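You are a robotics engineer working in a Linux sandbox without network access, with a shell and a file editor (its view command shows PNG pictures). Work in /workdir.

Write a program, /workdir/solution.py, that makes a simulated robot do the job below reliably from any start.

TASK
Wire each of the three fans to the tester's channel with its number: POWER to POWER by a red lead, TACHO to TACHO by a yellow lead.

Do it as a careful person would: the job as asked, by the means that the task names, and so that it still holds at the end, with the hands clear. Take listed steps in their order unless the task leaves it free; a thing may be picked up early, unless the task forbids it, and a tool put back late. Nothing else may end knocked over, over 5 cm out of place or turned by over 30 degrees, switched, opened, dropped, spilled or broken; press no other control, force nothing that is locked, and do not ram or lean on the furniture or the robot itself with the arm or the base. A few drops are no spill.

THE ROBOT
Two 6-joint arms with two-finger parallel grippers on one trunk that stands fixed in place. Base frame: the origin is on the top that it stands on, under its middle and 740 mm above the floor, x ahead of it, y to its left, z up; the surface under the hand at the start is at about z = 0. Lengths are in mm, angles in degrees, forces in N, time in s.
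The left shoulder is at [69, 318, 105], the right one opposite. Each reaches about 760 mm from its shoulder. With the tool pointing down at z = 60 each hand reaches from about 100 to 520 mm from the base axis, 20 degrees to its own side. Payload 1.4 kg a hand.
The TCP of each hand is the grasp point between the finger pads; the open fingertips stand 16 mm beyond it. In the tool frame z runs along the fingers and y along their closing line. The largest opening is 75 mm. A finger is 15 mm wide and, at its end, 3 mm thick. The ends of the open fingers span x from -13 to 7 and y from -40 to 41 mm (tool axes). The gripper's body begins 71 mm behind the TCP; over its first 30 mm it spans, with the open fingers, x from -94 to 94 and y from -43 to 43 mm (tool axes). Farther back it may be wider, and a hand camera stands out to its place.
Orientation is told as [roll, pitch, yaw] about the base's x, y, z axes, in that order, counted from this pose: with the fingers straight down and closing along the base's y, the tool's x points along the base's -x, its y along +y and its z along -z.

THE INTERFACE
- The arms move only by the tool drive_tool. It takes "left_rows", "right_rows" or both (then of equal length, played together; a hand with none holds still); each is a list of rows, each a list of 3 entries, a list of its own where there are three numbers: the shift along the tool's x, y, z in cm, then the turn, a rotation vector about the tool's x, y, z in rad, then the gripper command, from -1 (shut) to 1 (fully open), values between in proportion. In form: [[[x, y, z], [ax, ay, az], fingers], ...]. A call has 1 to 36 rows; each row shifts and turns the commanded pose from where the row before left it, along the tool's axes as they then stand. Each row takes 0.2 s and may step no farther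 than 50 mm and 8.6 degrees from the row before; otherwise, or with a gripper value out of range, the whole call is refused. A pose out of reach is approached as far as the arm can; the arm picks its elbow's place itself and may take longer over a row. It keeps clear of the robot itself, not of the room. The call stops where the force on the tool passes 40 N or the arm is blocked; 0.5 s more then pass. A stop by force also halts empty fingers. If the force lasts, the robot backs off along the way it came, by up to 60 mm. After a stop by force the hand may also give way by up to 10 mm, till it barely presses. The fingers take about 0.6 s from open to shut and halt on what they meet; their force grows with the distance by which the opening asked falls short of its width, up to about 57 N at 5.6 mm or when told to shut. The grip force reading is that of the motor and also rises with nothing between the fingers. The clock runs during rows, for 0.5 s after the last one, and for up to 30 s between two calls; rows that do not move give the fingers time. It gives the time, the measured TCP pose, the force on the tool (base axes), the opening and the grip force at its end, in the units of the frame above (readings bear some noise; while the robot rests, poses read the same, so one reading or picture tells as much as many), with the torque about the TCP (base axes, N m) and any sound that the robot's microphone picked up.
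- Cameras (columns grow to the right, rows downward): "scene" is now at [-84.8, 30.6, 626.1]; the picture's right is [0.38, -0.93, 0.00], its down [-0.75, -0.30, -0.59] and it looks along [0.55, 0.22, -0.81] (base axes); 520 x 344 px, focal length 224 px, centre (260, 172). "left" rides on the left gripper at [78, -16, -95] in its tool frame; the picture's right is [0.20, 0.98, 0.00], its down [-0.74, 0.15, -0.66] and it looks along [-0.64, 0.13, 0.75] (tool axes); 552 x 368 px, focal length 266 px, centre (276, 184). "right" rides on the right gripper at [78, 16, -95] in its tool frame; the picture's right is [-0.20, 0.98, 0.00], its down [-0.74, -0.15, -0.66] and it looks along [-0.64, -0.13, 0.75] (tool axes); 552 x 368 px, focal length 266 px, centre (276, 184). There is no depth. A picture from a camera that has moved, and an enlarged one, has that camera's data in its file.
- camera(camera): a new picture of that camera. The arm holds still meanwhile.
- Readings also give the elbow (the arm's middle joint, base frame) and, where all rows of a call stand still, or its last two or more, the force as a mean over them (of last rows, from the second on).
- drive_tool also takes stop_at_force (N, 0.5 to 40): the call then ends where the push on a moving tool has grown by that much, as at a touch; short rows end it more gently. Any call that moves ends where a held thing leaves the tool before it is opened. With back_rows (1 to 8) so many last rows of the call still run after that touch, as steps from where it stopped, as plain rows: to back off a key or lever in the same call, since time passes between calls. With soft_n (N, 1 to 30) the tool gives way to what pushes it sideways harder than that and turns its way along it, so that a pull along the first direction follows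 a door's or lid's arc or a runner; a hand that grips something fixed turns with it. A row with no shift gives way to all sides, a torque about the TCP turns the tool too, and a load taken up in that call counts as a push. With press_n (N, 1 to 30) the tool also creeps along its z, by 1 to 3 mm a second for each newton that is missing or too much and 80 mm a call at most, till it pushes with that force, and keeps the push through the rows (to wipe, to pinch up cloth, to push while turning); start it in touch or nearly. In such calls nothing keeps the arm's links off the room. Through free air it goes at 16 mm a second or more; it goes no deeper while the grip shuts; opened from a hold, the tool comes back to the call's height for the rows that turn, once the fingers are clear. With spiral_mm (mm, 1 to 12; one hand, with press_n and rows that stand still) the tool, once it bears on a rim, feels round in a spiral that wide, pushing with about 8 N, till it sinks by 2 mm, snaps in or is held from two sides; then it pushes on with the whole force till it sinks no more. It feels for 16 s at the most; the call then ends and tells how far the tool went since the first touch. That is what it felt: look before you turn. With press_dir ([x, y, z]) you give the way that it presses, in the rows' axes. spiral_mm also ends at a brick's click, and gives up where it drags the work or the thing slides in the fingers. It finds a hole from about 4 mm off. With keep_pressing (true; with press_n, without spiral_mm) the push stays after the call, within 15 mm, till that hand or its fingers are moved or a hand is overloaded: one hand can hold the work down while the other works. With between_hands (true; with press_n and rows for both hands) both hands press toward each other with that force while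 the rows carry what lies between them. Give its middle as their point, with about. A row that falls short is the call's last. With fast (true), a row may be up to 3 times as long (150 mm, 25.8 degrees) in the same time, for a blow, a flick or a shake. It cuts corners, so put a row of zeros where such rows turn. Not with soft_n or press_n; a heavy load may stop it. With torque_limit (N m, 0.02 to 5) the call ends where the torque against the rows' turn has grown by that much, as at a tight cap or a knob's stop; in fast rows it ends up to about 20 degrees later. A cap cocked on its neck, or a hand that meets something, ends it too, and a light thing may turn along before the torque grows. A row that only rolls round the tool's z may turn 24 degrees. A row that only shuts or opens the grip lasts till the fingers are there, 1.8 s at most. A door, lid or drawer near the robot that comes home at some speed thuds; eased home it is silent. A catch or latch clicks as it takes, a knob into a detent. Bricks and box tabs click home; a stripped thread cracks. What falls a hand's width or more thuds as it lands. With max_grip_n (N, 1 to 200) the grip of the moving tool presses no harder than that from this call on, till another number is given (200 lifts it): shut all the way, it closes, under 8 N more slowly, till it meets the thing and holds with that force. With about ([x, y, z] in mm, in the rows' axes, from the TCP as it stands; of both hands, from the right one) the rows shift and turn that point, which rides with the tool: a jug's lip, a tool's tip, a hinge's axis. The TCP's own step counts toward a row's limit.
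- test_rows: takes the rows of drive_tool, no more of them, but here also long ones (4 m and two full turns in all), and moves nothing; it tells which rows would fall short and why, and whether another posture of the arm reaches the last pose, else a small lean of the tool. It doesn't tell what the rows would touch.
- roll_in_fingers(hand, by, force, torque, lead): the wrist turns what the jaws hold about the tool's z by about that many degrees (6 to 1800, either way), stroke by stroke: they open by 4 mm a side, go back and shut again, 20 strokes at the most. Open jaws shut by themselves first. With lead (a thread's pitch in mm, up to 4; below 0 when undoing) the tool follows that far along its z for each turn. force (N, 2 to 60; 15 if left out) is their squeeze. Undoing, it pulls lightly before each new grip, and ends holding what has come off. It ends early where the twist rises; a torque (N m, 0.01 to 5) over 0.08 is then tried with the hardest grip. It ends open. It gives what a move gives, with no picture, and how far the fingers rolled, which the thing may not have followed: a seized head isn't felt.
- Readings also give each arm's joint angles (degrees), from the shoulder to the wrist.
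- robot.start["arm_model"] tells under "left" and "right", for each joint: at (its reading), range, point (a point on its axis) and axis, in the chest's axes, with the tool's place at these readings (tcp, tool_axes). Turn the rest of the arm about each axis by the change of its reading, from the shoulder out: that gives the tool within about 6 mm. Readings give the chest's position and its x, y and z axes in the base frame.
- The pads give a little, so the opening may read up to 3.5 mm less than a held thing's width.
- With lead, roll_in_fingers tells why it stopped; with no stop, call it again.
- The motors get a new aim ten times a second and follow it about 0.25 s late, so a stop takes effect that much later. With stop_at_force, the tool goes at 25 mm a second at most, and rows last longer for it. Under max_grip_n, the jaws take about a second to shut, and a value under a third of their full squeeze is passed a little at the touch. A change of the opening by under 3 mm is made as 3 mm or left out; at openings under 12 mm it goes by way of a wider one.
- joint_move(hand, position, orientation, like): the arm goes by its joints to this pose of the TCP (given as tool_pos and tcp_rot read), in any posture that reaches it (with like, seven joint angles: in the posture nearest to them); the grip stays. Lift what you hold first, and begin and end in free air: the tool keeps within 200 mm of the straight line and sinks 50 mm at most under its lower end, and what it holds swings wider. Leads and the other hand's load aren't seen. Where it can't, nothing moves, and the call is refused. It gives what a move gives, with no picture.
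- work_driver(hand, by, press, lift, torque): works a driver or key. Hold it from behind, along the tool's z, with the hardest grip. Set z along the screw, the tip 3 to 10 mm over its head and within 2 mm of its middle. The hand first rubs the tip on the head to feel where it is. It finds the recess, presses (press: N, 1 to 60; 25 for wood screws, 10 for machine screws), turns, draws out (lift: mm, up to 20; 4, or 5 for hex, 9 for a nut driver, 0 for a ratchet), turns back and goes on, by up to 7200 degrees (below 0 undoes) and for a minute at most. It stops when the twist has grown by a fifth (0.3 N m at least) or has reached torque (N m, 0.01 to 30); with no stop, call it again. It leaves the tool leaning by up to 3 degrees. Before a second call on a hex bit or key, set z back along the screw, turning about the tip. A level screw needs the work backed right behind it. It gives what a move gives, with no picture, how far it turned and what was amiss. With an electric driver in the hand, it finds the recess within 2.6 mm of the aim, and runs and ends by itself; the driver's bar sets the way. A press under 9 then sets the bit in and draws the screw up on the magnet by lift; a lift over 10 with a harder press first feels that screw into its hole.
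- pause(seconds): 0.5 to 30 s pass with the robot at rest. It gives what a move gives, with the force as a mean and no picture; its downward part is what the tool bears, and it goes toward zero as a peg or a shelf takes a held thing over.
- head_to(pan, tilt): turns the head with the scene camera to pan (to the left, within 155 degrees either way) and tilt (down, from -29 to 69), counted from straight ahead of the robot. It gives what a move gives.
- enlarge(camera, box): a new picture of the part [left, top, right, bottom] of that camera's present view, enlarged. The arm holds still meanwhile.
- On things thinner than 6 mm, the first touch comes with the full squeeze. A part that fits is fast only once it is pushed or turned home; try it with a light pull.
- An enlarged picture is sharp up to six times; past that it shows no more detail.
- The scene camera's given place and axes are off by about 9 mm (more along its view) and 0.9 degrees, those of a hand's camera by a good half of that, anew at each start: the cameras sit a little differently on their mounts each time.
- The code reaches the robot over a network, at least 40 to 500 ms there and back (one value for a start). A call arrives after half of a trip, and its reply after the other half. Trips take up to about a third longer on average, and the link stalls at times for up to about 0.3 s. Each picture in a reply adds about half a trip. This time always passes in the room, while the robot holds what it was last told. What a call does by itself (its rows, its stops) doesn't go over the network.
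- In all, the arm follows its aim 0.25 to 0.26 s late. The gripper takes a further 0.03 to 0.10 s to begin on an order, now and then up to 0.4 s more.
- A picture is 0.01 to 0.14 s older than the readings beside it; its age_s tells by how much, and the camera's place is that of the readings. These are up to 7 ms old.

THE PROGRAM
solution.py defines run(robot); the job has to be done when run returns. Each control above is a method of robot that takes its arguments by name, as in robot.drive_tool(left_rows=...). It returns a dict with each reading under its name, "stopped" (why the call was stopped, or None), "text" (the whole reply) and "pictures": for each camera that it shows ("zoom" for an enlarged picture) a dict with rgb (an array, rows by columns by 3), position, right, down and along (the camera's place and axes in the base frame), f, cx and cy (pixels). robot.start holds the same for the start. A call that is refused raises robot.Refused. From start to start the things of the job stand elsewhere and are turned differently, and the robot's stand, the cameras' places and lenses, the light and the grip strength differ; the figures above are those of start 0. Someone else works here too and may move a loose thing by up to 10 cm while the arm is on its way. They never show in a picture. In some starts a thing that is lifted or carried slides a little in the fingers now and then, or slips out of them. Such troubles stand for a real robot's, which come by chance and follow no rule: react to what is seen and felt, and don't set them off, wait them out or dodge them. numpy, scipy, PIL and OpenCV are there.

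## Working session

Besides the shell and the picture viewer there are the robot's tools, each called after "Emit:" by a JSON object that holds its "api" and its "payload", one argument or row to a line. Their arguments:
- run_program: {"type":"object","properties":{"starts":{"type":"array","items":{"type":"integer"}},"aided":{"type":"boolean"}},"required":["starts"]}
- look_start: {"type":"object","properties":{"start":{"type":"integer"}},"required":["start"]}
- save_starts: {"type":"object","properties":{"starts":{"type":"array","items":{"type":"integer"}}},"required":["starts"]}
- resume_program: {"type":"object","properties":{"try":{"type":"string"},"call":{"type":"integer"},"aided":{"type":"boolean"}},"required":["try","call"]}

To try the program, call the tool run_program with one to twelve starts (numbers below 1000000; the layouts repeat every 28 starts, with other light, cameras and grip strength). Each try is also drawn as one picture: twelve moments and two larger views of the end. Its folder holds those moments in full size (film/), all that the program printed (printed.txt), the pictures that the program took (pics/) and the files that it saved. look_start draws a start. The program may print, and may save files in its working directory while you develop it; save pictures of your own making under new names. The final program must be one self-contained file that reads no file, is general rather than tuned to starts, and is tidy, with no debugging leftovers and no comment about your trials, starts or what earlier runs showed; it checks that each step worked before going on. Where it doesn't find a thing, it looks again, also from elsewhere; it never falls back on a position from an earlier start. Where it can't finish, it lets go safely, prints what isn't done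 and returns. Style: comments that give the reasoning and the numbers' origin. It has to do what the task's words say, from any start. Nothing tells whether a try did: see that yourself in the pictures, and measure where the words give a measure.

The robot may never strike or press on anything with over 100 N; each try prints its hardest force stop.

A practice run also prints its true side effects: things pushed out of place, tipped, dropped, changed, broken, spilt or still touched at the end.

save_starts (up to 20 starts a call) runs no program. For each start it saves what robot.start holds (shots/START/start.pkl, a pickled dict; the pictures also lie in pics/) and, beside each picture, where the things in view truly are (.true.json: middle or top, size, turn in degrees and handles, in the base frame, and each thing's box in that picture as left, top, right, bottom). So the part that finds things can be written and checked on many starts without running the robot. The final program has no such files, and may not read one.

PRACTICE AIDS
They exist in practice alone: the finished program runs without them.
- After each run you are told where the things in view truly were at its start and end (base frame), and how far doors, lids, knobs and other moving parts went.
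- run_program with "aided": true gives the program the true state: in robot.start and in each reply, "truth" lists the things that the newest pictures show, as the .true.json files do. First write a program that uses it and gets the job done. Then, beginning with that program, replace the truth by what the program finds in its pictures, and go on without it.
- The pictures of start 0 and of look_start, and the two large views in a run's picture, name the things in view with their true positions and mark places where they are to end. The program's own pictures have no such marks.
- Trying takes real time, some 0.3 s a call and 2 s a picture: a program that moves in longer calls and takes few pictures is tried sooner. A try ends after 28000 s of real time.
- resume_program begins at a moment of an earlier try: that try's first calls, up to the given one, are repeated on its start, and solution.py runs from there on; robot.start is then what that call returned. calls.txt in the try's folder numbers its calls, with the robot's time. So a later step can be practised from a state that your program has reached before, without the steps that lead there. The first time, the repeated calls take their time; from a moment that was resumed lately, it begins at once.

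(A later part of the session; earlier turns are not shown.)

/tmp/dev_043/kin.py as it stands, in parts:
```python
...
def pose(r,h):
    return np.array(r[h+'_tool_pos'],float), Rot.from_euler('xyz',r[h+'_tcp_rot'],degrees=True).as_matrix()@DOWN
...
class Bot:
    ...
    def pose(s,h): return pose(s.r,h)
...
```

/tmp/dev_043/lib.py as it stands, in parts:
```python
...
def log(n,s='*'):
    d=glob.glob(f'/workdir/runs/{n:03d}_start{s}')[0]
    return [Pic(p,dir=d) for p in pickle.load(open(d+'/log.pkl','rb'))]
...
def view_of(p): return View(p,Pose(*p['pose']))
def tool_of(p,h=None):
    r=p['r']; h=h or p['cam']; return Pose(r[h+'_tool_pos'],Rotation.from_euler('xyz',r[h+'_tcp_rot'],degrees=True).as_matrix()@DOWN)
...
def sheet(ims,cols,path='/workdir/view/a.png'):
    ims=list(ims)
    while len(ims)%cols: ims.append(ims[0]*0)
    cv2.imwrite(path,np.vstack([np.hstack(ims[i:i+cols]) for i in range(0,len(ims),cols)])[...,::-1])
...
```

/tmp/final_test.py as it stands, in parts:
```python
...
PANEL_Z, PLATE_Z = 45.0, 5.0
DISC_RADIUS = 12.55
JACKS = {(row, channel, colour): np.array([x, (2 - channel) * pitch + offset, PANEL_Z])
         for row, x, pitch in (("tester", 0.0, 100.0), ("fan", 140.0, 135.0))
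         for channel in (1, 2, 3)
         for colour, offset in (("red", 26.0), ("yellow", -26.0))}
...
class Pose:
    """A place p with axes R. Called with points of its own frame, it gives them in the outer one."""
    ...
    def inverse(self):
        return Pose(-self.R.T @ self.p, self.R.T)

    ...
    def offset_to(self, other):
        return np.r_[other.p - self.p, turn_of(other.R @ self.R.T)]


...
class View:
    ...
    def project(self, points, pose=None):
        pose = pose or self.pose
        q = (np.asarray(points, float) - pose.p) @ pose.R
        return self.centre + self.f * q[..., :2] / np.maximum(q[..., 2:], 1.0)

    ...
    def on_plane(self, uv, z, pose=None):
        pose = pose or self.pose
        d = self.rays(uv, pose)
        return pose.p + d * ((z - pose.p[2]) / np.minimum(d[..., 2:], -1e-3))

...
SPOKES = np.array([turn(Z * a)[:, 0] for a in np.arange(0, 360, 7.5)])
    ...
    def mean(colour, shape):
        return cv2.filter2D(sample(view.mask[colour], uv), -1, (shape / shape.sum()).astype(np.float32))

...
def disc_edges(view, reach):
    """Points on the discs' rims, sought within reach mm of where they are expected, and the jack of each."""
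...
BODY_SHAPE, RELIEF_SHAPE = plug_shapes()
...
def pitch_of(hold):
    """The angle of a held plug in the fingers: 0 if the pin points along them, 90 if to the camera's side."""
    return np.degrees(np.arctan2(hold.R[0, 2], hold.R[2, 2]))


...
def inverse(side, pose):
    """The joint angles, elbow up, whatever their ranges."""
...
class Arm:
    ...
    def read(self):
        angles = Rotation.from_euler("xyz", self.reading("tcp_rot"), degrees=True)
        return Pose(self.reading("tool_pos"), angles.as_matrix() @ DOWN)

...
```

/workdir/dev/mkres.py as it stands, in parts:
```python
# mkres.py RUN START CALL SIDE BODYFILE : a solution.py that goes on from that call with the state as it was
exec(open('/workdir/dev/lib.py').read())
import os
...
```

View /workdir/view/a.png

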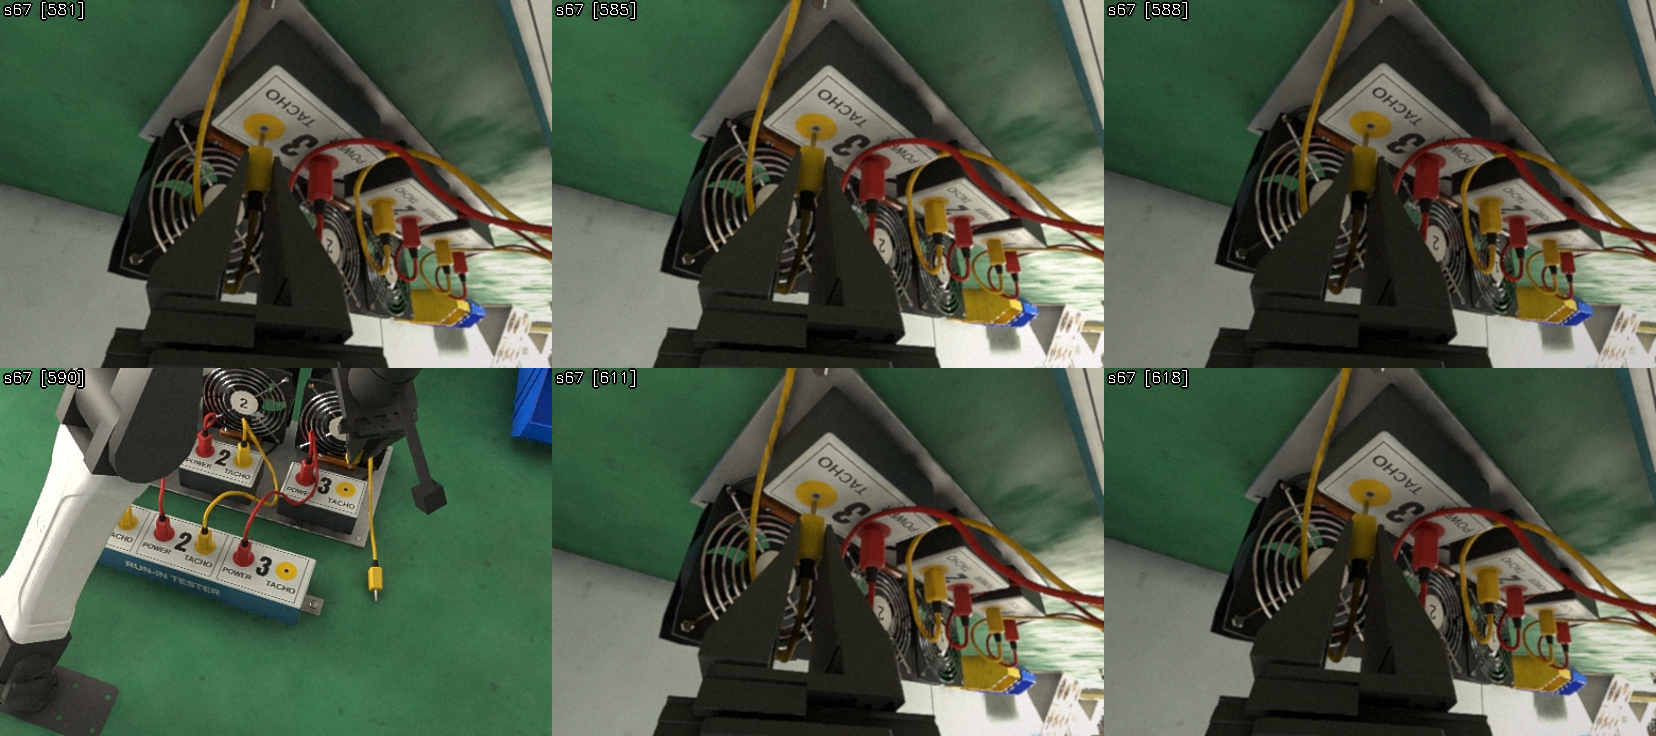

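```bash
cd /workdir/dev; sed -n 1,260p p1_vision.py
```

```text
# ---------------------------------------------------------------------------------------------------------------------
# Pictures
# ---------------------------------------------------------------------------------------------------------------------

class View:
    """A picture with its camera's pose, and its colours sorted."""

    def __init__(self, picture, pose):
        self.rgb = picture["rgb"].astype(np.float32)
        self.f = picture["f"]
        self.centre = np.array([picture["cx"], picture["cy"]]) - 0.5  # counted from the middle of the first pixel
        self.size = np.array(self.rgb.shape[1::-1])
        self.pose = pose
        r, g, b = cv2.split(cv2.GaussianBlur(self.rgb, (0, 0), 0.7))
        # Each tint is zero for any grey, and about zero or less for the other two colours. Its threshold grows with the
        # brightness, so that light and shade don't matter; the constant part is a floor above the cameras' grain.
        self.tint = {"red": r - 1.4 * g + 0.4 * b,
                     "yellow": 0.25 * r + 0.75 * g - b - 0.6 * np.maximum(g - r, 0),
                     "green": g - 0.7 * r - 0.3 * b}
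        self.mask = {"red": (self.tint["red"] > 0.22 * r + 5) & (g - b < 0.35 * (r - g)),
                     "yellow": (self.tint["yellow"] > 0.3 * g + 6) & (r > 0.92 * g) & (r < 1.6 * g),
                     "green": self.tint["green"] > 0.12 * g + 2}
        self.light = (r + g + b) / 3
        # The green mat is the yardstick for the exposure: a relief or a finger is under half as bright.
        self.mat_light = np.median(self.light[self.mask["green"]]) if self.mask["green"].mean() > 0.02 else 80.0
        self.mask["dark"] = np.clip(2.2 - 2.6 * self.light / self.mat_light, 0, 1) * ~self.mask["green"]
        self.hidden = np.zeros(self.light.shape, bool)  # where an edge may be that of something in front

    def project(self, points, pose=None):
        pose = pose or self.pose
        q = (np.asarray(points, float) - pose.p) @ pose.R
        return self.centre + self.f * q[..., :2] / np.maximum(q[..., 2:], 1.0)

    def rays(self, uv, pose=None):
        uv = np.asarray(uv, float)
        d = np.concatenate([(uv - self.centre) / self.f, np.ones(uv.shape[:-1] + (1,))], -1)
        return d @ (pose or self.pose).R.T

    def on_plane(self, uv, z, pose=None):
        pose = pose or self.pose
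        d = self.rays(uv, pose)
        return pose.p + d * ((z - pose.p[2]) / np.minimum(d[..., 2:], -1e-3))

    def inside(self, uv, margin=0):
        return np.all((uv >= margin) & (uv <= self.size - 1 - margin), -1)

    def scale(self, point):
        """Pixels to a millimetre at that point."""
        return self.f / max((np.asarray(point) - self.pose.p) @ self.pose.R[:, 2], 1.0)


def picture_pose(picture):
    axes = np.array([picture["right"], picture["down"], picture["along"]], float).T
    return Pose(picture["position"], Rotation.from_matrix(axes).as_matrix())


def sample(image, uv):
    uv = np.asarray(uv, np.float32)
    grid = uv.reshape(-1, uv.shape[-2], 2) if uv.ndim > 1 else uv.reshape(1, 1, 2)
    out = cv2.remap(image.astype(np.float32), grid, None, cv2.INTER_LINEAR)
    return out.reshape(uv.shape[:-1] + image.shape[2:])


def silhouette(view, points, margin):
    """The mask of the points' convex hull, grown by so many pixels."""
    mask = np.zeros(view.light.shape, np.uint8)
    cv2.fillConvexPoly(mask, cv2.convexHull(view.project(points).round().astype(np.int32)), 1)
    return cv2.distanceTransform(1 - mask, cv2.DIST_L2, 3) <= margin


def falling_edges(image, inner, outer):
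    """Where the image drops most steeply on each line from inner to outer, and whether that is a real edge.

    The centre of the drop's upper half gives the place to a fraction of a pixel, however sharp the camera is.
    """
    steps = np.linspace(0, 1, 41)
    profile = sample(image, inner[:, None] + (outer - inner)[:, None] * steps[:, None])
    drop = np.maximum(profile[:, :-2] - profile[:, 2:], 0)
    peak = np.argmax(drop, 1)
    rows, index = np.arange(len(peak)), np.arange(drop.shape[1])
    weight = np.maximum(drop - 0.5 * drop[rows, peak][:, None], 0)
    gaps = np.cumsum(weight == 0, 1)
    weight = weight * (gaps == gaps[rows, peak][:, None])
    at = ((weight * index).sum(1) / (weight.sum(1) + 1e-9) + 1) / 40
    return inner + (outer - inner) * at[:, None], (drop[rows, peak] > 0) & (at > 0.08) & (at < 0.92)


def improve(misfit, d, sigma, noise, tolerance):
    """One Gauss-Newton step for the parameters d, expected within sigma of zero. Misfits past tolerance count less."""
    r = misfit(d)
    jacobian = np.array([misfit(d + 0.01 * e) - r for e in np.eye(len(d))]).T / 0.01
    weighted = jacobian.T / (noise ** 2 * (1 + (r / tolerance) ** 2))
    return d - np.linalg.solve(weighted @ jacobian + np.diag(sigma ** -2.0), weighted @ r + d / sigma ** 2)


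# ---------------------------------------------------------------------------------------------------------------------
# Finding the station, and a camera's place, by the jacks' discs
# ---------------------------------------------------------------------------------------------------------------------

SPOKES = np.array([turn(Z * a)[:, 0] for a in np.arange(0, 360, 7.5)])
ENOUGH_DISCS = 4.5  # a pattern that is off by one channel still matches four of them
ENOUGH_RIM = 60  # a disc gives 48 rim points at most, and it takes two discs to tell the camera's turn


def plane_grid(low, high, z, step):
    xs, ys = np.arange(low[0], high[0], step), np.arange(low[1], high[1], step)
    return np.stack(np.broadcast_arrays(xs[:, None], ys[None], z), -1)


def disc_scores(view, grid, step):
    """For each colour, how much each grid point looks like a disc (0 to 1): colour within, no colour or mat around."""
    uv = view.project(grid)
    n = int(20 / step)
    radius = np.hypot(*np.mgrid[-n:n + 1, -n:n + 1]) * step
    disc, ring = radius < DISC_RADIUS - 1, (radius > DISC_RADIUS + 2) & (radius < DISC_RADIUS + 7)

    def mean(colour, shape):
        return cv2.filter2D(sample(view.mask[colour], uv), -1, (shape / shape.sum()).astype(np.float32))

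    mat = mean("green", ring)
    return {colour: np.maximum(mean(colour, disc) - mean(colour, ring) - mat, 0) for colour in PIN}


def find_station(view):
    """Slide and turn the pattern of the twelve discs over all that the arms reach. Returns its pose, or None."""
    step, low = 3.0, np.array([-150.0, -750.0])
    scores = disc_scores(view, plane_grid(low, (800, 750), PANEL_Z, step), step)
    best = (ENOUGH_DISCS, None)
    for yaw in np.arange(-90, 90.1, 1.5):
        axes = turn(Z * yaw)
        total = sum(np.roll(scores[colour], -np.round((axes @ jack)[:2] / step).astype(int), (0, 1))
                    for (_, _, colour), jack in JACKS.items())
        if total.max() > best[0]:
            origin = low + step * np.array(np.unravel_index(total.argmax(), total.shape))
            best = (total.max(), Pose(np.r_[origin, 0], axes))
    return best[1]


def disc_middles(view, search):
    """Pairs of a jack and the pixel where its disc is, if that is within search mm of where it is expected."""
    step, n = 2.0, int(search / 2)
    grid = plane_grid((-80, -240), (220, 240), PANEL_Z, step)
    scores = disc_scores(view, grid, step)
    pairs = []
    for (_, _, colour), jack in JACKS.items():
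        i, j = np.round((jack - grid[0, 0])[:2] / step).astype(int)
        window = np.s_[i - n:i + n + 1, j - n:j + n + 1]
        score = scores[colour][window]
        if score.max() > 0.55:
            pairs.append((jack, view.project(grid[window][score > 0.95 * score.max()].mean(0))))
    return pairs


def disc_edges(view, reach):
    """Points on the discs' rims, sought within reach mm of where they are expected, and the jack of each."""
    edges, centres = [np.zeros((0, 2))], [np.zeros((0, 3))]
    for (_, _, colour), jack in JACKS.items():
        pixel = 1 / view.scale(jack)
        if not view.inside(view.project(jack), -DISC_RADIUS / pixel) or pixel > 4 or pixel < 0.02:
            continue
        span = min(reach + 3 * pixel, 8.0)
        inner, outer = (view.project(jack + SPOKES * (DISC_RADIUS + d)) for d in (-span, span))
        uv, found = falling_edges(view.tint[colour], inner, outer)
        # A true rim has the colour inside and the white panel outside; a plug, cord or finger in front doesn't.
        skip = unit(outer - inner) * (2.5 + 0.3 / pixel)
        within, beyond = (sample(view.tint[colour], uv + s) for s in (-skip, skip))
        bright_in, bright_out = (sample(view.light, uv + s) for s in (-skip, skip))
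        found &= view.inside(uv + skip) & view.inside(uv - skip) & (within > 0.15 * bright_in + 5)
        found &= (np.abs(beyond) < 0.35 * within) & (bright_out > 0.95 * bright_in)
        if found.sum() >= 10:
            edges.append(uv[found])
            centres.append(np.tile(jack, (found.sum(), 1)))
    return np.vstack(edges), np.vstack(centres)


def locate_camera(view, search):
    """Correct view.pose by the discs: roughly by their middles, then by their rims. Returns how many rim points fit."""
    guess, sigma = view.pose, np.array([8.0] * 3 + [2.0] * 3)  # about what the arm's readings are off by
    beginnings = [np.zeros(6)]
    pairs = disc_middles(view, search)
    if pairs:
        jacks, middles = (np.array(a) for a in zip(*pairs))
        d = np.zeros(6)
        for tolerance in (30, 10, 5, 3, 3):
            d = improve(lambda d: (view.on_plane(middles, PANEL_Z, guess.nudged(d)) - jacks)[:, :2].ravel(),
                        d, sigma, 2.0, tolerance)
        beginnings.append(d)
    best = (0, guess)
    for d in beginnings:
        for reach in (6.0, 4.0, 2.0, 1.0):
            view.pose = guess.nudged(d)
            uv, centres = disc_edges(view, reach)
            if len(uv) == 0:
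                break
            pixel = np.linalg.norm(centres - view.pose.p, axis=1) / view.f

            def misfit(d):
                # The white around a disc bleeds in by about 0.4 pixels; that is also a rim point's scatter.
                radius = np.linalg.norm(view.on_plane(uv, PANEL_Z, guess.nudged(d)) - centres, axis=1)
                return (radius - DISC_RADIUS + 0.4 * pixel) / (0.05 + 0.4 * pixel)

            for tolerance in (8, 4, 2, 1.5):
                d = improve(misfit, d, sigma, 3.0, tolerance * reach)
        else:
            best = max(best, (int((np.abs(misfit(d)) < 2.5).sum()), guess.nudged(d)), key=lambda c: c[0])
    view.pose = best[1]
    return best[0]


def finger_shapes(opening):
    """The corners of the two fingers, in the tool frame."""
    corners = np.array([[4, 0, 15.5], [4, 3.5, 15.5], [7, 0, 0], [7, 0, -40], [7, 13.5, -40], [-11, 3.5, 9],
                        [-40, 13.5, -40]])
    return [(corners + Y * opening / 2) * [1, side, 1] for side in (-1, 1)]


def mount_error(view, opening):
    """The shift of the camera on its mount that puts both fingertips where they are seen; None if they aren't clear.

    view.pose is in the tool frame.
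    """
    px = view.scale(FINGERTIP)
    colour = cv2.GaussianBlur(view.rgb, (0, 0), 0.3 * px)
    grey = np.ptp(colour, axis=2) < 0.25 * colour.max(2) + 5
    dark = view.light < 0.5 * view.mat_light + 45
    kernel = cv2.getStructuringElement(cv2.MORPH_ELLIPSE, (int(1.6 * px) | 1,) * 2)  # half a fingertip's thickness
    _, labels = cv2.connectedComponents(cv2.morphologyEx((grey & dark).astype(np.uint8), cv2.MORPH_OPEN, kernel))
    tips = FINGERTIP + np.outer([-1, 1], Y) * (opening / 2 + 1.5)
    seen = []
    for tip, finger in zip(tips, finger_shapes(opening)):
        # The finger is the dark patch that covers most of its place; its tip is that patch's farthest millimetre.
        label = np.bincount(labels[silhouette(view, finger, 0)], minlength=2)[1:].argmax() + 1
        points = np.argwhere(labels == label)[:, ::-1]
        points = points[np.linalg.norm(points - view.project(tip), axis=1) < 30 * px]
        if len(points) == 0:
            return None
        ahead = points @ unit(view.project(tip) - view.project(tip - [11, 0, 55]))  # along the finger
        seen.append(points[ahead > ahead.max() - 1.0 * px].mean(0))

    def misfit(d):
        return (view.project(tips - d) - seen).ravel() / px

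    d = np.zeros(3)
    for _ in range(4):
        d = improve(misfit, d, np.full(3, 10.0), 0.3, 100)
    return d if np.abs(misfit(d)).max() < 1.6 else None  # what a camera turned by two degrees would leave


# ---------------------------------------------------------------------------------------------------------------------
# Finding plugs: spotted by a pattern of colours, then measured by fitting the body's shape to their outline.
# A fit's quality is the share of the outline that lies on the model: near 1 in a clear view, under half if it is wrong.
# ---------------------------------------------------------------------------------------------------------------------

def plug_shapes():
    """Points whose convex hulls are the body and the relief."""
    ball = unit(np.array([p for p in np.mgrid[-4:5, -4:5, -4:5].reshape(3, -1).T if np.abs(p).max() == 4]) + 1e-6)
    half = np.array([BODY_WIDTH, BODY_WIDTH, BODY_LENGTH]) / 2
    body = np.vstack([sign * (half - BODY_ROUNDING + BODY_ROUNDING * ball[(ball >= 0).all(1)])
```

```bash
cd /workdir; cat > /tmp/a.py <<'E'
exec(open('/workdir/dev/lib.py').read())
ims=[]
for s,calls in ((67,(585,588,618,1272)),(85,(598,628,670,986))):
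  for c in calls:
    p=[p for p in log(44,s) if p['n']<=c and p['cam']!='scene' and p['f']<300][-1]
    v=view_of(p); uv,cen=disc_edges(v,1.0)
    rad=np.linalg.norm(v.on_plane(uv,PANEL_Z)-cen,axis=1)
    print(s,c,'errors',p['errors'].round(1),'cam',v.pose.p.round(1),'mount',p['mount'][0].round(1),'held',p['held'][0].round(1),round(pitch_of(Pose(*p['held']))))
    for j,P in JACKS.items():
        m=(cen==P).all(1)
        if m.any(): print('    ',j,m.sum(),rad[m].mean().round(2),rad[m].std().round(2))
    tool=v.pose@Pose(*p['mount']).inverse(); plug=tool@Pose(*p['held'])
    K=6; x0,y0=(v.project(JACKS[('fan',3,'yellow')])-[46,25]).astype(int)
    im=cv2.resize(np.asarray(p['rgb'])[y0:y0+92,x0:x0+92],None,fx=K,fy=K,interpolation=cv2.INTER_CUBIC).copy()
    f=lambda P:((v.project(P)-[x0,y0]+.5)*K-.5)
    cv2.polylines(im,[f(JACKS[('fan',3,'yellow')]+SPOKES*DISC_RADIUS).astype('i4')],True,(0,255,255),1)
    cv2.polylines(im,[cv2.convexHull(f(plug(BODY_SHAPE)).astype('f4')).astype('i4')],True,(0,255,255),1)
    cv2.polylines(im,[f(plug([0*Z,14*Z])).astype('i4')],False,(255,0,255),1)
    cv2.putText(im,f'{s} {c}',(5,20),0,.7,(255,0,0),2)
    ims.append(im)
sheet([cv2.resize(i,(420,420),interpolation=cv2.INTER_AREA) for i in ims],4)
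E
python3 /tmp/a.py
```

```text
67 585 errors [  0.5  -1.3   2.3   5.5   1.7  -2.4 -30.3   8.6   0.1] cam [  37.  -231.9  153.9] mount [  84.2   -8.9 -100. ] held [-3.4  0.1 29.1] 19
     ('fan', 1, 'red') 26 9.75 1.5
     ('fan', 1, 'yellow') 17 12.47 2.17
     ('fan', 2, 'red') 41 12.26 0.95
     ('fan', 2, 'yellow') 34 12.27 0.74
     ('fan', 3, 'red') 33 13.25 0.92
     ('fan', 3, 'yellow') 46 12.31 0.2
67 588 errors [  0.5  -0.6   1.9   5.2   1.2  -2.6 -27.9   7.2   0.1] cam [  35.2 -231.2  148.4] mount [  84.2   -8.9 -100. ] held [-3.4  0.1 29.1] 19
     ('fan', 1, 'red') 19 10.65 2.05
     ('fan', 1, 'yellow') 11 13.14 1.55
     ('fan', 2, 'red') 41 12.24 0.78
     ('fan', 2, 'yellow') 36 12.33 0.75
     ('fan', 3, 'red') 35 13.26 0.99
     ('fan', 3, 'yellow') 46 12.26 0.16
67 618 errors [  1.9  -0.    0.5   5.1   2.4   0.2 -17.   12.7  -1.3] cam [  36.  -231.5  151. ] mount [  84.2   -8.9 -100. ] held [-3.3  0.1 28.9] 18
     ('fan', 1, 'red') 36 10.15 1.86
     ('fan', 1, 'yellow') 14 12.03 2.44
     ('fan', 2, 'red') 41 12.36 1.03
     ('fan', 2, 'yellow') 32 12.3 0.78
     ('fan', 3, 'red') 33 13.24 0.92
     ('fan', 3, 'yellow') 46 12.36 0.21
67 1272 errors [  0.4  -0.2   2.    3.8  -0.4  -3.3 -24.5   1.9   0.4] cam [ 94.5 -69.4 163.3] mount [  84.2   -8.9 -100. ] held [-1.9  0.1 32.1] 7
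     ('fan', 3, 'red') 35 12.39 0.34
     ('fan', 3, 'yellow') 32 12.31 0.1
85 598 errors [  0.   -1.5   1.2   0.6   2.9   0.2 -10.2   0.4   0.2] cam [  36.2 -238.   142.5] mount [  74.5  -17.7 -101.3] held [-2.1  0.  29.5] 25
     ('fan', 1, 'red') 25 11.49 2.26
     ('fan', 1, 'yellow') 29 10.65 1.72
     ('fan', 2, 'red') 40 12.4 1.59
     ('fan', 2, 'yellow') 40 12.56 0.76
     ('fan', 3, 'red') 40 12.42 0.92
     ('fan', 3, 'yellow') 47 12.47 0.38
85 628 errors [ 0.3 -0.6 -0.1  0.9  2.9  0.6 -6.2 -0.3  0. ] cam [  37.7 -240.6  141.2] mount [  74.5  -17.7 -101.3] held [-2.2  0.1 29.7] 25
     ('fan', 1, 'red') 27 11.63 2.39
     ('fan', 1, 'yellow') 28 11.04 1.75
     ('fan', 2, 'red') 41 12.47 1.6
     ('fan', 2, 'yellow') 40 12.51 0.76
     ('fan', 3, 'red') 40 12.41 0.87
     ('fan', 3, 'yellow') 47 12.41 0.38
85 670 errors [ 0.8  0.   0.1 -0.1  1.6  0.8 -0.5  2.1 -0.6] cam [  44.4 -235.8  143.1] mount [  74.5  -17.7 -101.3] held [-1.8 -0.  29.3] 25
     ('fan', 1, 'red') 17 10.63 1.79
     ('fan', 1, 'yellow') 27 11.69 1.56
     ('fan', 2, 'red') 42 12.24 1.13
     ('fan', 2, 'yellow') 41 12.54 0.8
     ('fan', 3, 'red') 39 12.4 0.5
     ('fan', 3, 'yellow') 47 12.25 0.21
85 986 errors [ 0.5 -0.1  0.7 -0.   1.1 -0.  -3.4  1.7 -0.3] cam [  23.3 -197.   152. ] mount [  74.5  -17.7 -101.3] held [-5.3 -0.7 41.3] 18
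     ('fan', 2, 'red') 42 12.46 0.72
     ('fan', 2, 'yellow') 40 12.42 0.66
     ('fan', 3, 'red') 40 12.4 0.41
     ('fan', 3, 'yellow') 33 12.29 0.13
```

View /workdir/view/a.png

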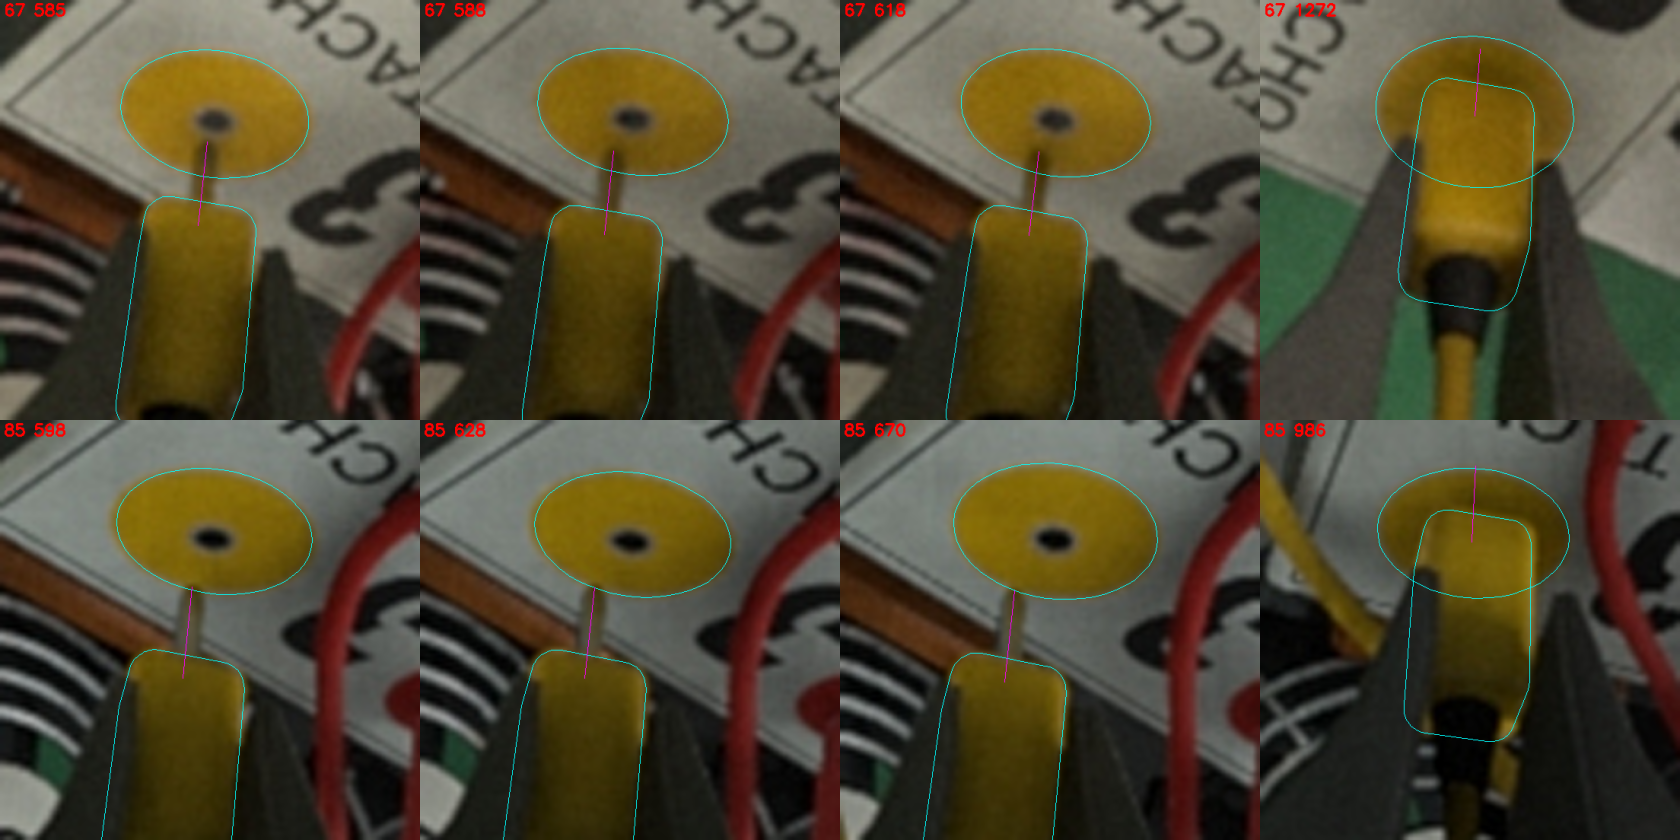

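```bash
cd /workdir; cat > /tmp/a.py <<'E'
exec(open('/workdir/dev/lib.py').read())
for s,a,b in ((67,500,620),(85,505,630)):
  L=log(44,s)
  ref=None
  for p in L:
    if a<=p['n']<=b and p['cam']!='scene' and p['f']<300 and 'station' in p and p['held']:
        v=view_of(p); tool=v.pose@Pose(*p['mount']).inverse(); plug=tool@Pose(*p['held'])
        rd=tool_of(p); st=Pose(*p['station'])
        st0=ref or st; ref=st0
        raw=st0.inverse()@rd
        print(s,p['n'],p['errors'].round(1),'tip',(plug(14*Z)-JACKS[('fan',3,'yellow')]).round(1),'raw->seen',raw.offset_to(tool).round(1))
E
python3 /tmp/a.py
```

```text
67 501 [  0.5   0.    1.5   4.8   0.1  -3.2 -25.7   3.5   0.3] tip [-140.4   87.1   -5.1] raw->seen [-14.   20.2 -13.9   3.3   3.9   3. ]
67 503 [  0.5  -0.    1.5   4.6   0.1  -3.  -25.6   3.4   0.3] tip [-139.9   87.3  -13.7] raw->seen [-13.6  20.5 -14.    3.3   3.7   2.9]
67 558 [  0.5   0.4   1.2   4.6   0.3  -2.8 -23.7   4.1   0.2] tip [-104.5   18.4    9.5] raw->seen [-13.9  18.6 -16.    3.2   4.    2.7]
67 570 [  0.4  -0.5   1.8   5.1   0.9  -2.9 -27.7   5.5   0.3] tip [-3.7 -2.8 32.9] raw->seen [-17.8  15.3  -7.3   2.7   5.    3. ]
67 573 [  0.5  -0.6   1.9   5.1   1.1  -2.7 -27.8   6.    0.2] tip [-0.1  0.4 17.3] raw->seen [-18.1  15.5  -6.8   2.5   5.1   3. ]
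67 575 [  0.6  -1.3   2.3   5.3   2.5  -1.8 -29.9   7.2   0.1] tip [-2.3 -1.7  6.2] raw->seen [-20.5  14.3  -4.    1.8   6.1   2. ]
67 577 [  0.7  -1.5   2.4   5.4   2.8  -1.6 -30.6   7.9   0. ] tip [-1.9 -2.1  5.4] raw->seen [-20.5  14.5  -3.5   1.6   6.3   2. ]
67 579 [  0.6  -1.3   2.2   5.5   2.2  -2.  -30.6   8.3   0.1] tip [ 0.5 -0.3  4.1] raw->seen [-19.6  14.4  -4.7   2.    6.    2.3]
67 581 [  0.6  -1.6   2.5   5.4   2.6  -1.8 -31.1   8.2   0.1] tip [-0.2 -0.6  4.8] raw->seen [-20.4  14.2  -3.7   1.7   6.1   2. ]
67 583 [  0.7  -1.8   2.7   5.4   2.7  -1.5 -31.    9.3  -0. ] tip [-0.4 -0.8  5.1] raw->seen [-20.5  14.2  -2.9   1.6   6.2   1.9]
67 585 [  0.5  -1.3   2.3   5.5   1.7  -2.4 -30.3   8.6   0.1] tip [1.6 0.4 2.9] raw->seen [-19.1  14.7  -4.8   2.3   5.6   2.6]
67 588 [  0.5  -0.6   1.9   5.2   1.2  -2.6 -27.9   7.2   0.1] tip [4.8 1.1 2.6] raw->seen [-18.2  15.8  -8.4   2.5   5.2   2.8]
67 595 [  0.6  -0.5   1.8   5.2   1.   -2.7 -27.4   7.5   0. ] tip [ 0.3 -0.9 29.8] raw->seen [-17.3  15.3  -7.6   2.7   5.2   3.2]
67 598 [  0.6  -0.5   1.8   5.    1.3  -2.3 -26.4   6.9  -0. ] tip [-1.1  1.3 13.9] raw->seen [-18.5  15.3  -7.1   2.5   5.3   2.9]
67 600 [  0.9  -1.    2.1   5.    2.1  -1.4 -26.2   8.4  -0.2] tip [-1.9 -0.4  6.4] raw->seen [-19.7  15.4  -5.2   2.    5.8   2.4]
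67 602 [  1.1  -1.2   2.2   5.2   2.3  -1.1 -26.4  10.4  -0.5] tip [-0.1 -0.1  5.2] raw->seen [-19.   15.5  -4.7   1.9   6.    2.5]
67 604 [  1.4  -1.3   2.1   5.2   2.9  -0.2 -24.9  12.5  -0.8] tip [ 0.3 -0.5  5. ] raw->seen [-19.   15.6  -4.2   1.7   6.4   2.3]
67 606 [  1.8  -1.    1.5   5.4   3.3   0.7 -21.5  13.8  -1.2] tip [-0.4 -0.8  5.8] raw->seen [-19.7  15.6  -3.1   1.6   6.6   2. ]
67 608 [  1.8  -0.2   0.4   5.6   3.1   0.7 -18.6  12.2  -1.2] tip [-0.1 -0.6  5.3] raw->seen [-19.6  15.4  -3.6   1.7   6.5   2. ]
67 611 [  1.6  -0.2   0.2   5.8   3.    0.5 -18.2  12.1  -1.1] tip [ 0.2 -0.4  5. ] raw->seen [-20.4  14.6  -3.4   1.8   6.3   2. ]
67 613 [  1.6  -0.4   0.1   6.2   3.5   0.7 -19.5  12.2  -1.1] tip [-0.8 -1.   6. ] raw->seen [-21.2  14.   -1.4   1.5   6.8   1.7]
67 615 [  1.6  -0.4   0.2   6.    3.1   0.7 -18.8  12.8  -1.1] tip [-0.1 -0.7  5.3] raw->seen [-20.7  14.1  -1.5   1.7   6.4   1.8]
67 618 [  1.9  -0.    0.5   5.1   2.4   0.2 -17.   12.7  -1.3] tip [3.7 0.7 3.4] raw->seen [-17.4  16.2  -6.6   2.    5.8   2.8]
85 505 [ 0.1 -0.2  0.5 -0.2  0.5 -0.7 -3.4 -1.6  0.1] tip [-140.5   86.8   -2.3] raw->seen [-1.6 -0.  -1.6 -0.6  0.4  0.6]
85 507 [ 0.2 -0.3  0.5 -0.2  0.6 -0.5 -3.1 -1.2  0. ] tip [-140.1   86.9   -4.7] raw->seen [-1.8 -0.2 -1.7 -0.6  0.4  0.5]
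85 509 [ 0.2 -0.3  0.6 -0.3  0.5 -0.6 -3.9 -1.3  0.1] tip [-138.8   87.2  -14.4] raw->seen [-1.3  0.1 -1.9 -0.6  0.4  0.5]
85 564 [ 0.1 -0.   0.7 -0.5  0.5 -0.3 -2.8 -1.3  0.1] tip [-104.8   19.1   10.4] raw->seen [-1.6 -0.3 -3.2 -0.4  0.4  0.2]
85 575 [ 0.2 -0.6  0.8  0.1  1.7 -0.3 -6.7 -0.   0.1] tip [-3.2 -2.1 32. ] raw->seen [-1.6 -1.9 -0.1 -1.1  1.3  0.2]
85 578 [ 0.3 -1.1  1.2  0.2  2.4  0.3 -8.1  0.9  0. ] tip [-0.   0.5 18.4] raw->seen [-2.4 -2.   1.3 -1.5  1.9 -0.2]
85 580 [ 0.3 -1.3  1.3  0.5  3.   0.6 -9.1  1.5 -0. ] tip [-0.9 -0.5  4.7] raw->seen [-3.5 -2.7  1.8 -1.7  2.4 -0.5]
85 582 [ 0.4 -1.5  1.4  0.5  3.1  0.7 -9.7  2.3 -0.1] tip [-0.2 -0.6  4.7] raw->seen [-3.2 -2.5  2.2 -1.7  2.5 -0.5]
85 584 [  0.2  -1.6   1.5   0.5   3.    0.5 -10.1   2.1   0. ] tip [-0.4 -0.7  4.8] raw->seen [-3.7 -3.1  2.5 -1.7  2.4 -0.6]
85 586 [  0.2  -1.5   1.3   0.6   3.    0.5 -10.    1.9   0. ] tip [-0.2 -0.6  4.6] raw->seen [-3.5 -2.9  2.4 -1.7  2.4 -0.6]
85 588 [  0.1  -1.4   1.2   0.6   2.8   0.2 -10.1   1.1   0.2] tip [-0.1 -0.5  4.6] raw->seen [-4.  -3.2  2.4 -1.7  2.3 -0.5]
85 591 [  0.1  -1.5   1.3   0.6   2.8   0.2 -10.2   1.1   0.2] tip [ 0.  -0.4  4.4] raw->seen [-4.  -3.3  2.7 -1.7  2.2 -0.6]
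85 593 [  0.1  -1.8   1.5   0.7   3.1   0.4 -11.4   2.    0.1] tip [-0.6 -0.9  5.1] raw->seen [-4.  -3.6  3.7 -1.8  2.5 -0.7]
85 595 [  0.2  -1.8   1.5   0.7   3.2   0.5 -11.2   2.4   0.1] tip [-0.4 -0.8  4.8] raw->seen [-4.  -3.5  3.8 -1.8  2.5 -0.7]
85 598 [  0.   -1.5   1.2   0.6   2.9   0.2 -10.2   0.4   0.2] tip [3.5 0.4 6. ] raw->seen [-4.3 -3.3  2.1 -1.8  2.3 -0.8]
85 605 [ 0.4 -1.2  1.2  0.4  2.6  0.4 -8.6  2.7 -0.1] tip [ 1.9  1.9 29.4] raw->seen [-2.  -2.5  1.4 -1.5  2.1 -0.1]
85 608 [ 0.4 -1.3  1.3  0.2  2.7  0.6 -7.7  1.8 -0.1] tip [-0.7  0.8 14.7] raw->seen [-3.2 -2.6  2.  -1.7  2.1 -0.4]
85 610 [ 0.4 -1.5  1.4  0.3  3.1  1.  -7.7  3.  -0.2] tip [-0.7 -1.3  5.1] raw->seen [-4.1 -3.2  2.4 -1.7  2.4 -0.6]
85 612 [ 0.4 -1.   0.6  0.7  3.2  1.  -6.9  1.8 -0.2] tip [-0.6 -1.4  4.8] raw->seen [-4.1 -3.2  2.6 -1.8  2.6 -0.7]
85 614 [ 0.3 -0.5 -0.2  1.2  3.1  0.6 -7.  -0.2  0. ] tip [-0.5 -1.3  4.6] raw->seen [-4.  -3.2  2.5 -1.7  2.6 -0.6]
85 616 [ 0.3 -0.5 -0.2  1.1  3.1  0.6 -6.5 -0.4  0.1] tip [-0.5 -1.4  4.7] raw->seen [-4.4 -3.5  2.7 -1.8  2.5 -0.7]
85 618 [ 0.2 -0.6 -0.2  1.1  3.1  0.6 -6.3 -0.6  0.1] tip [-0.6 -1.4  4.8] raw->seen [-4.5 -3.7  3.  -1.8  2.4 -0.8]
85 621 [ 0.3 -0.4 -0.2  0.9  2.7  0.5 -5.9 -0.1  0. ] tip [ 0.6 -0.5  3.6] raw->seen [-3.5 -3.4  1.9 -1.6  2.2 -0.5]
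85 623 [ 0.3 -0.6 -0.3  1.2  3.1  0.6 -6.5  0.   0. ] tip [-0.4 -1.3  4.7] raw->seen [-4.4 -4.1  3.6 -1.8  2.5 -0.7]
85 625 [ 0.2 -0.6 -0.3  1.   3.   0.6 -5.7 -0.4  0. ] tip [-0.2 -1.1  4.5] raw->seen [-4.4 -3.9  3.6 -1.8  2.2 -0.7]
85 628 [ 0.3 -0.6 -0.1  0.9  2.9  0.6 -6.2 -0.3  0. ] tip [ 5.2 -0.8  5.6] raw->seen [-3.7 -3.   1.8 -1.6  2.3 -0.7]
```

```bash
cd /workdir; nproc; free -g | head -2; sed -n 260,478p dev/p1_vision.py; ls runs | tail -40 | tr '\n' ' '
```

```text
2
               total        used        free      shared  buff/cache   available
Mem:               3           0           3           0           0           3
    body = np.vstack([sign * (half - BODY_ROUNDING + BODY_ROUNDING * ball[(ball >= 0).all(1)])
                      for sign in np.mgrid[-1:2:2, -1:2:2, -1:2:2].reshape(3, -1).T]) - Z * half[2]
    relief = np.vstack([SPOKES * radius - Z * (BODY_LENGTH + depth)
                        for radius, depth in zip(RELIEF_RADII, (0, RELIEF_LENGTH))])
    return body, relief


def patch(along, across):
    """Points in a plug's middle plane."""
    return np.array([[0, b, a] for a in along for b in across], float)


BODY_SHAPE, RELIEF_SHAPE = plug_shapes()
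# Mask (None: the plug's own colour), weight and place. A clearly seen plug scores up to 1.6, a mere patch of colour 1.
PLUG_PATTERN = ((None, 1.0, patch((-25, -20, -14, -8, -3), (-4, 0, 4))),  # the body
                (None, -0.4, patch((-33.5, -35), (-1, 1))),  # no colour on the relief,
                ("dark", 0.4, patch((-32, -34, -36), (-2, 0, 2))),  # which is black
                (None, 0.2, patch((-41, -43, -45), (0,))),  # the cord
                (None, -0.4, patch((7, 10, 13), (-3, 0, 3))),  # no colour on the pin,
                (None, -0.6, patch((-22, -14, -6), (-15, 15))))  # nor beside the body


def lying(middle, direction, slope=0.0, roll=0.0):
    """The pose of a plug whose pin points in that direction, sloping down by so much."""
    axes = turn(Z * direction) @ turn(Y * slope) @ np.array([Z, -Y, X]).T @ turn(Z * roll)
    return Pose(middle - axes @ MIDDLE, axes)


def pitch_of(hold):
    """The angle of a held plug in the fingers: 0 if the pin points along them, 90 if to the camera's side."""
    return np.degrees(np.arctan2(hold.R[0, 2], hold.R[2, 2]))


def support(point):
    """Height of the surface under a point."""
    under = np.all((STATION_BOXES[:, 0, :2] < point[:2]) & (point[:2] < STATION_BOXES[:, 1, :2]), 1)
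    return STATION_BOXES[under, 1, 2].max(initial=0.0)


def blank_jacks(view, seated):
    """Take the discs and the seated plugs out of the colour masks."""
    for jack, place in JACKS.items():
        if view.inside(view.project(place), -20 * view.scale(place)) and view.scale(place) < 50:
            shapes = [place + SPOKES * DISC_RADIUS]
            if jack in seated:
                shapes.append(np.vstack([place + SPOKES * 9 + Z * z for z in (0, BODY_LENGTH + 2)]))
            for shape in shapes:
                view.mask[jack[2]] &= ~silhouette(view, shape, 2 * view.scale(place))


def hide_fingers(view, tool, opening, margin):
    for finger in finger_shapes(opening):
        view.hidden |= silhouette(view, tool(finger), margin * view.scale(tool(FINGERTIP)))


def hide_other_colour(view, colour, px):
    """A cord of the other colour may cross in front of the plug."""
    other = view.mask["red" if colour == "yellow" else "yellow"].astype(np.uint8)
    kernel = np.ones((int(1.5 * px) | 1,) * 2, np.uint8)
    view.hidden |= cv2.dilate(cv2.erode(other, kernel), kernel, iterations=2) > 0


def likeness(view, colour, plug, shifts=np.zeros((1, 3))):
    return sum(weight * sample(view.mask[name or colour], view.project(shifts[:, None] + plug(points))).mean(1)
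               for name, weight, points in PLUG_PATTERN)


def spot_plugs(view, colour, height):
    """Scores and rough poses of what looks like plugs, taken to be at that height."""
    depth = cv2.distanceTransform(view.mask[colour].astype(np.uint8), cv2.DIST_L2, 3)
    uv = np.argwhere(depth > 1.2)[:, ::-1]
    uv = uv[unit(view.rays(uv))[:, 2] < -0.3]
    centres = view.on_plane(uv, height)
    # Only where the colour is thicker than a cord, and thinner than a bin.
    thickness = depth[uv[:, 1], uv[:, 0]] * ((centres - view.pose.p) @ view.pose.R[:, 2]) / view.f
    centres = centres[(thickness > 4) & (thickness < 16)]
    centres = centres[np.unique(np.round(centres / 1.5), axis=0, return_index=True)[1]][:20000]
    if len(centres) == 0:
        return []
    # A plug lies flat, or on its pin with the rear held up by the cord.
    attitudes = [(direction, slope) for slope in (0, 40) for direction in range(0, 360, 10)]
    scores = np.zeros((len(centres), len(attitudes)))
    for k, (direction, slope) in enumerate(attitudes):
        scores[:, k] = likeness(view, colour, lying(0 * Z, direction, slope), centres) - slope / 200
    found = []
    while scores.max() > 0.85:
        i, k = np.unravel_index(scores.argmax(), scores.shape)
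        plug = lying(centres[i], *attitudes[k])
        found.append((float(scores[i, k]), plug))
        taken = silhouette(view, plug(BODY_SHAPE), 3.5 * view.scale(centres[i]))
        scores[sample(taken, view.project(centres)) > 0.5] = 0
    return found


def outline(view, colour, region):
    """Up to 160 exact points on the region's edge, where the colour really ends and nothing hides it."""
    contour = max(cv2.findContours(region.astype(np.uint8), cv2.RETR_EXTERNAL, cv2.CHAIN_APPROX_NONE)[0], key=len)
    points = contour[:, 0].astype(float)
    n = int(np.clip(len(points) / 80, 2, 5))
    tangent = np.roll(points, -n, 0) - np.roll(points, n, 0) + 1e-6
    across = unit(tangent[:, ::-1] * [-1, 1]) * (n + 1)
    uv, found = falling_edges(view.tint[colour], points - across, points + across)
    inner, outer = (sample(view.tint[colour], uv + sign * across) for sign in (-1, 1))
    uv = uv[found & view.inside(uv, 2) & (outer < 0.6 * inner) & (sample(view.hidden, uv) < 0.5)]
    return uv[::len(uv) // 160 + 1]


def nearest_on_silhouette(view, plug, shape, uv):
    """For each pixel: how far outside the shape it is, the shape's nearest point and the outline's normal there."""
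    corners = view.project(plug(shape))
    first = cv2.convexHull(corners.astype(np.float32), returnPoints=False)[:, 0]
    second = np.roll(first, -1)
    edges = corners[second] - corners[first] + 1e-9
    normals = unit(edges[:, ::-1] * [1, -1])
    distances = uv @ normals.T - (corners[first] * normals).sum(1)
    k = distances.argmax(1)
    share = np.clip(((uv - corners[first[k]]) * edges[k]).sum(1) / (edges[k] ** 2).sum(1), 0, 1)[:, None]
    return distances.max(1), shape[first[k]] * (1 - share) + shape[second[k]] * share, normals[k]


def fit_plug(view, uv, guess, sigma, d):
    """Improve the offset d from the guess till the model's outline lies on these pixels. Returns d and the quality."""
    scale = view.scale(guess.p)
    noise = 0.3 + 0.03 * scale  # pixels: the edge's own scatter, and the model's error
    for tolerance in np.geomspace(5, 0.1, 14) * scale:
        plug = guess.nudged(d)
        body, relief = (nearest_on_silhouette(view, plug, shape, uv) for shape in (BODY_SHAPE, RELIEF_SHAPE))
        # Seen from behind, the relief cuts a notch out of the colour; its depth is the best clue to the plug's pitch.
        notch = (plug.inverse()(view.pose.p)[2] < -BODY_LENGTH) & (-relief[0] > body[0])
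        points, normals = (np.where(notch[:, None], relief[k], body[k]) for k in (1, 2))

        def misfit(d):
            return ((uv - view.project(guess.nudged(d)(points))) * normals).sum(1)

        d = improve(misfit, d, np.asarray(sigma, float), 3 * noise, max(tolerance, 1.5 * noise))
    return d, float(np.mean(np.abs(misfit(d)) < 2.5 * noise))


def refine_plug(view, colour, guess, sigma):
    """The pose and quality of the plug near a guess that may be off by sigma (three shifts, three turns)."""
    px = view.scale(guess.p)

    def disc(mm):
        return cv2.getStructuringElement(cv2.MORPH_ELLIPSE, (int(mm * px) | 1,) * 2)

    # Wipe out the cords, which are under 6 mm thick, and give the body its corners back.
    solid = cv2.morphologyEx(view.mask[colour].astype(np.uint8), cv2.MORPH_OPEN, disc(6))
    solid = cv2.dilate(solid, disc(4)) & view.mask[colour]
    d, quality = np.zeros(6), 0.0
    for margin in (7, 2):
        region = solid & silhouette(view, guess.nudged(d)(BODY_SHAPE), margin * px)
        if region.sum() < 0.3 * BODY_LENGTH * BODY_WIDTH * px ** 2:
            return guess, 0.0
        uv = outline(view, colour, region)
        if guess.inverse()(view.pose.p)[2] > 0 and len(uv):  # seen from the front, the pin covers part of the body
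            pin = np.vstack([SPOKES * 3.5, SPOKES * 3.5 + Z * PIN[colour]])
            uv = uv[sample(silhouette(view, guess.nudged(d)(pin), 0), uv) < 0.5]
        if len(uv) < 20:
            return guess, 0.0
        d, quality = fit_plug(view, uv, guess, sigma, d)
    return guess.nudged(d), quality


def fit_flat(view, colour, guess):
    """Fit a plug that lies flat on the first surface that the line of sight meets."""
    uv = view.project(guess(MIDDLE))
    for level in (PANEL_Z, PLATE_Z, 0.0):
        middle = view.on_plane(uv, level + BODY_WIDTH / 2)
        if support(middle) >= level:
            break
    return refine_plug(view, colour, lying(middle, heading(guess.R[:, 2])), [8, 8, 3, 2, 2, 15])


def fit_any_way(view, colour, guess):
    """Also allow for a plug that its cord tips or rolls. A freer fit always looks better, so it has a handicap."""
    flat = fit_flat(view, colour, guess)
    if flat[1] > 0.85:
        return flat
    fits = [refine_plug(view, colour, lying(guess(MIDDLE), heading(guess.R[:, 2]), slope, roll), [15] * 3 + [20] * 3)
            for slope in (-20, 10, 45) for roll in (0, 30, 60)]
    fits = [(pose, quality - 0.08) for pose, quality in fits if pose(MIDDLE)[2] > support(pose(MIDDLE))]
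    return max([flat] + fits, key=lambda fit: fit[1])


def right_way_round(view, colour, plug):
    """The body looks the same from both ends; relief and cord tell them apart. Returns the pose and its likeness."""
    options = []
    for axis in (plug.R[:, 2], -plug.R[:, 2]):
        across = unit(np.cross(axis, view.pose.p - plug.p))
        facing = Pose(plug(MIDDLE) + axis * BODY_LENGTH / 2, np.array([np.cross(across, axis), across, axis]).T)
        options.append(float(likeness(view, colour, facing)[0]))
    return (plug if options[0] >= options[1] else plug @ Pose(2 * MIDDLE, turn(X * 180))), max(options)


def held_plug(view, colour, guess, pitch_sigma):
    """Fit the plug in the fingers; view.pose is in the tool frame.

    The pads centre and square the plug, so it can only slide and pitch between them. A fit off their middle is wrong.
    """
    centred = Pose(guess.p * [1, 0, 1], turn(Y * pitch_of(guess)))
    hold, quality = refine_plug(view, colour, centred, [6, 0.25, 6, 0.5, pitch_sigma, 0.5])
    return hold, quality * (abs(hold.p[1]) < 0.9)


def standing_proud(view, jack, yaw):
    """How far the plug stands out of the jack: inf if the jack is empty, None if the view doesn't tell."""
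    place, colour, px = JACKS[jack], jack[2], view.scale(JACKS[jack])

    def covered(points):
        return sample(view.mask[colour], view.project(place + points)).mean()

    if covered(np.vstack([SPOKES * 3 + Z * z for z in (20, 26)])) < 0.25 and covered(SPOKES * 9) > 0.6:
        return np.inf  # the disc is in plain view, with no body above it
    view.hidden |= silhouette(view, place + SPOKES * DISC_RADIUS, px)
    hide_other_colour(view, colour, px)
    fits = [refine_plug(view, colour, Pose(place + z * Z, tool_axes(yaw)), [0.5, 0.5, 5, 1, 1, 10]) for z in (0, 6)]
    plug, quality = max(fits, key=lambda fit: fit[1])
    detail("proud", jack, round(plug.p[2] - PANEL_Z, 1), round(quality, 2))
    return plug.p[2] - PANEL_Z if quality > 0.7 else None
038_start46 038_start49 038_start53 038_start54 039_start28 039_start29 039_start30 039_start31 039_start34 039_start35 039_start38 039_start39 039_start41 039_start43 039_start47 039_start74 043_start29 043_start38 043_start48 043_start50 043_start51 043_start52 043_start55 043_start57 043_start60 043_start64 043_start65 043_start72 044_start56 044_start58 044_start59 044_start61 044_start62 044_start63 044_start66 044_start67 044_start68 044_start69 044_start70 044_start85 
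```

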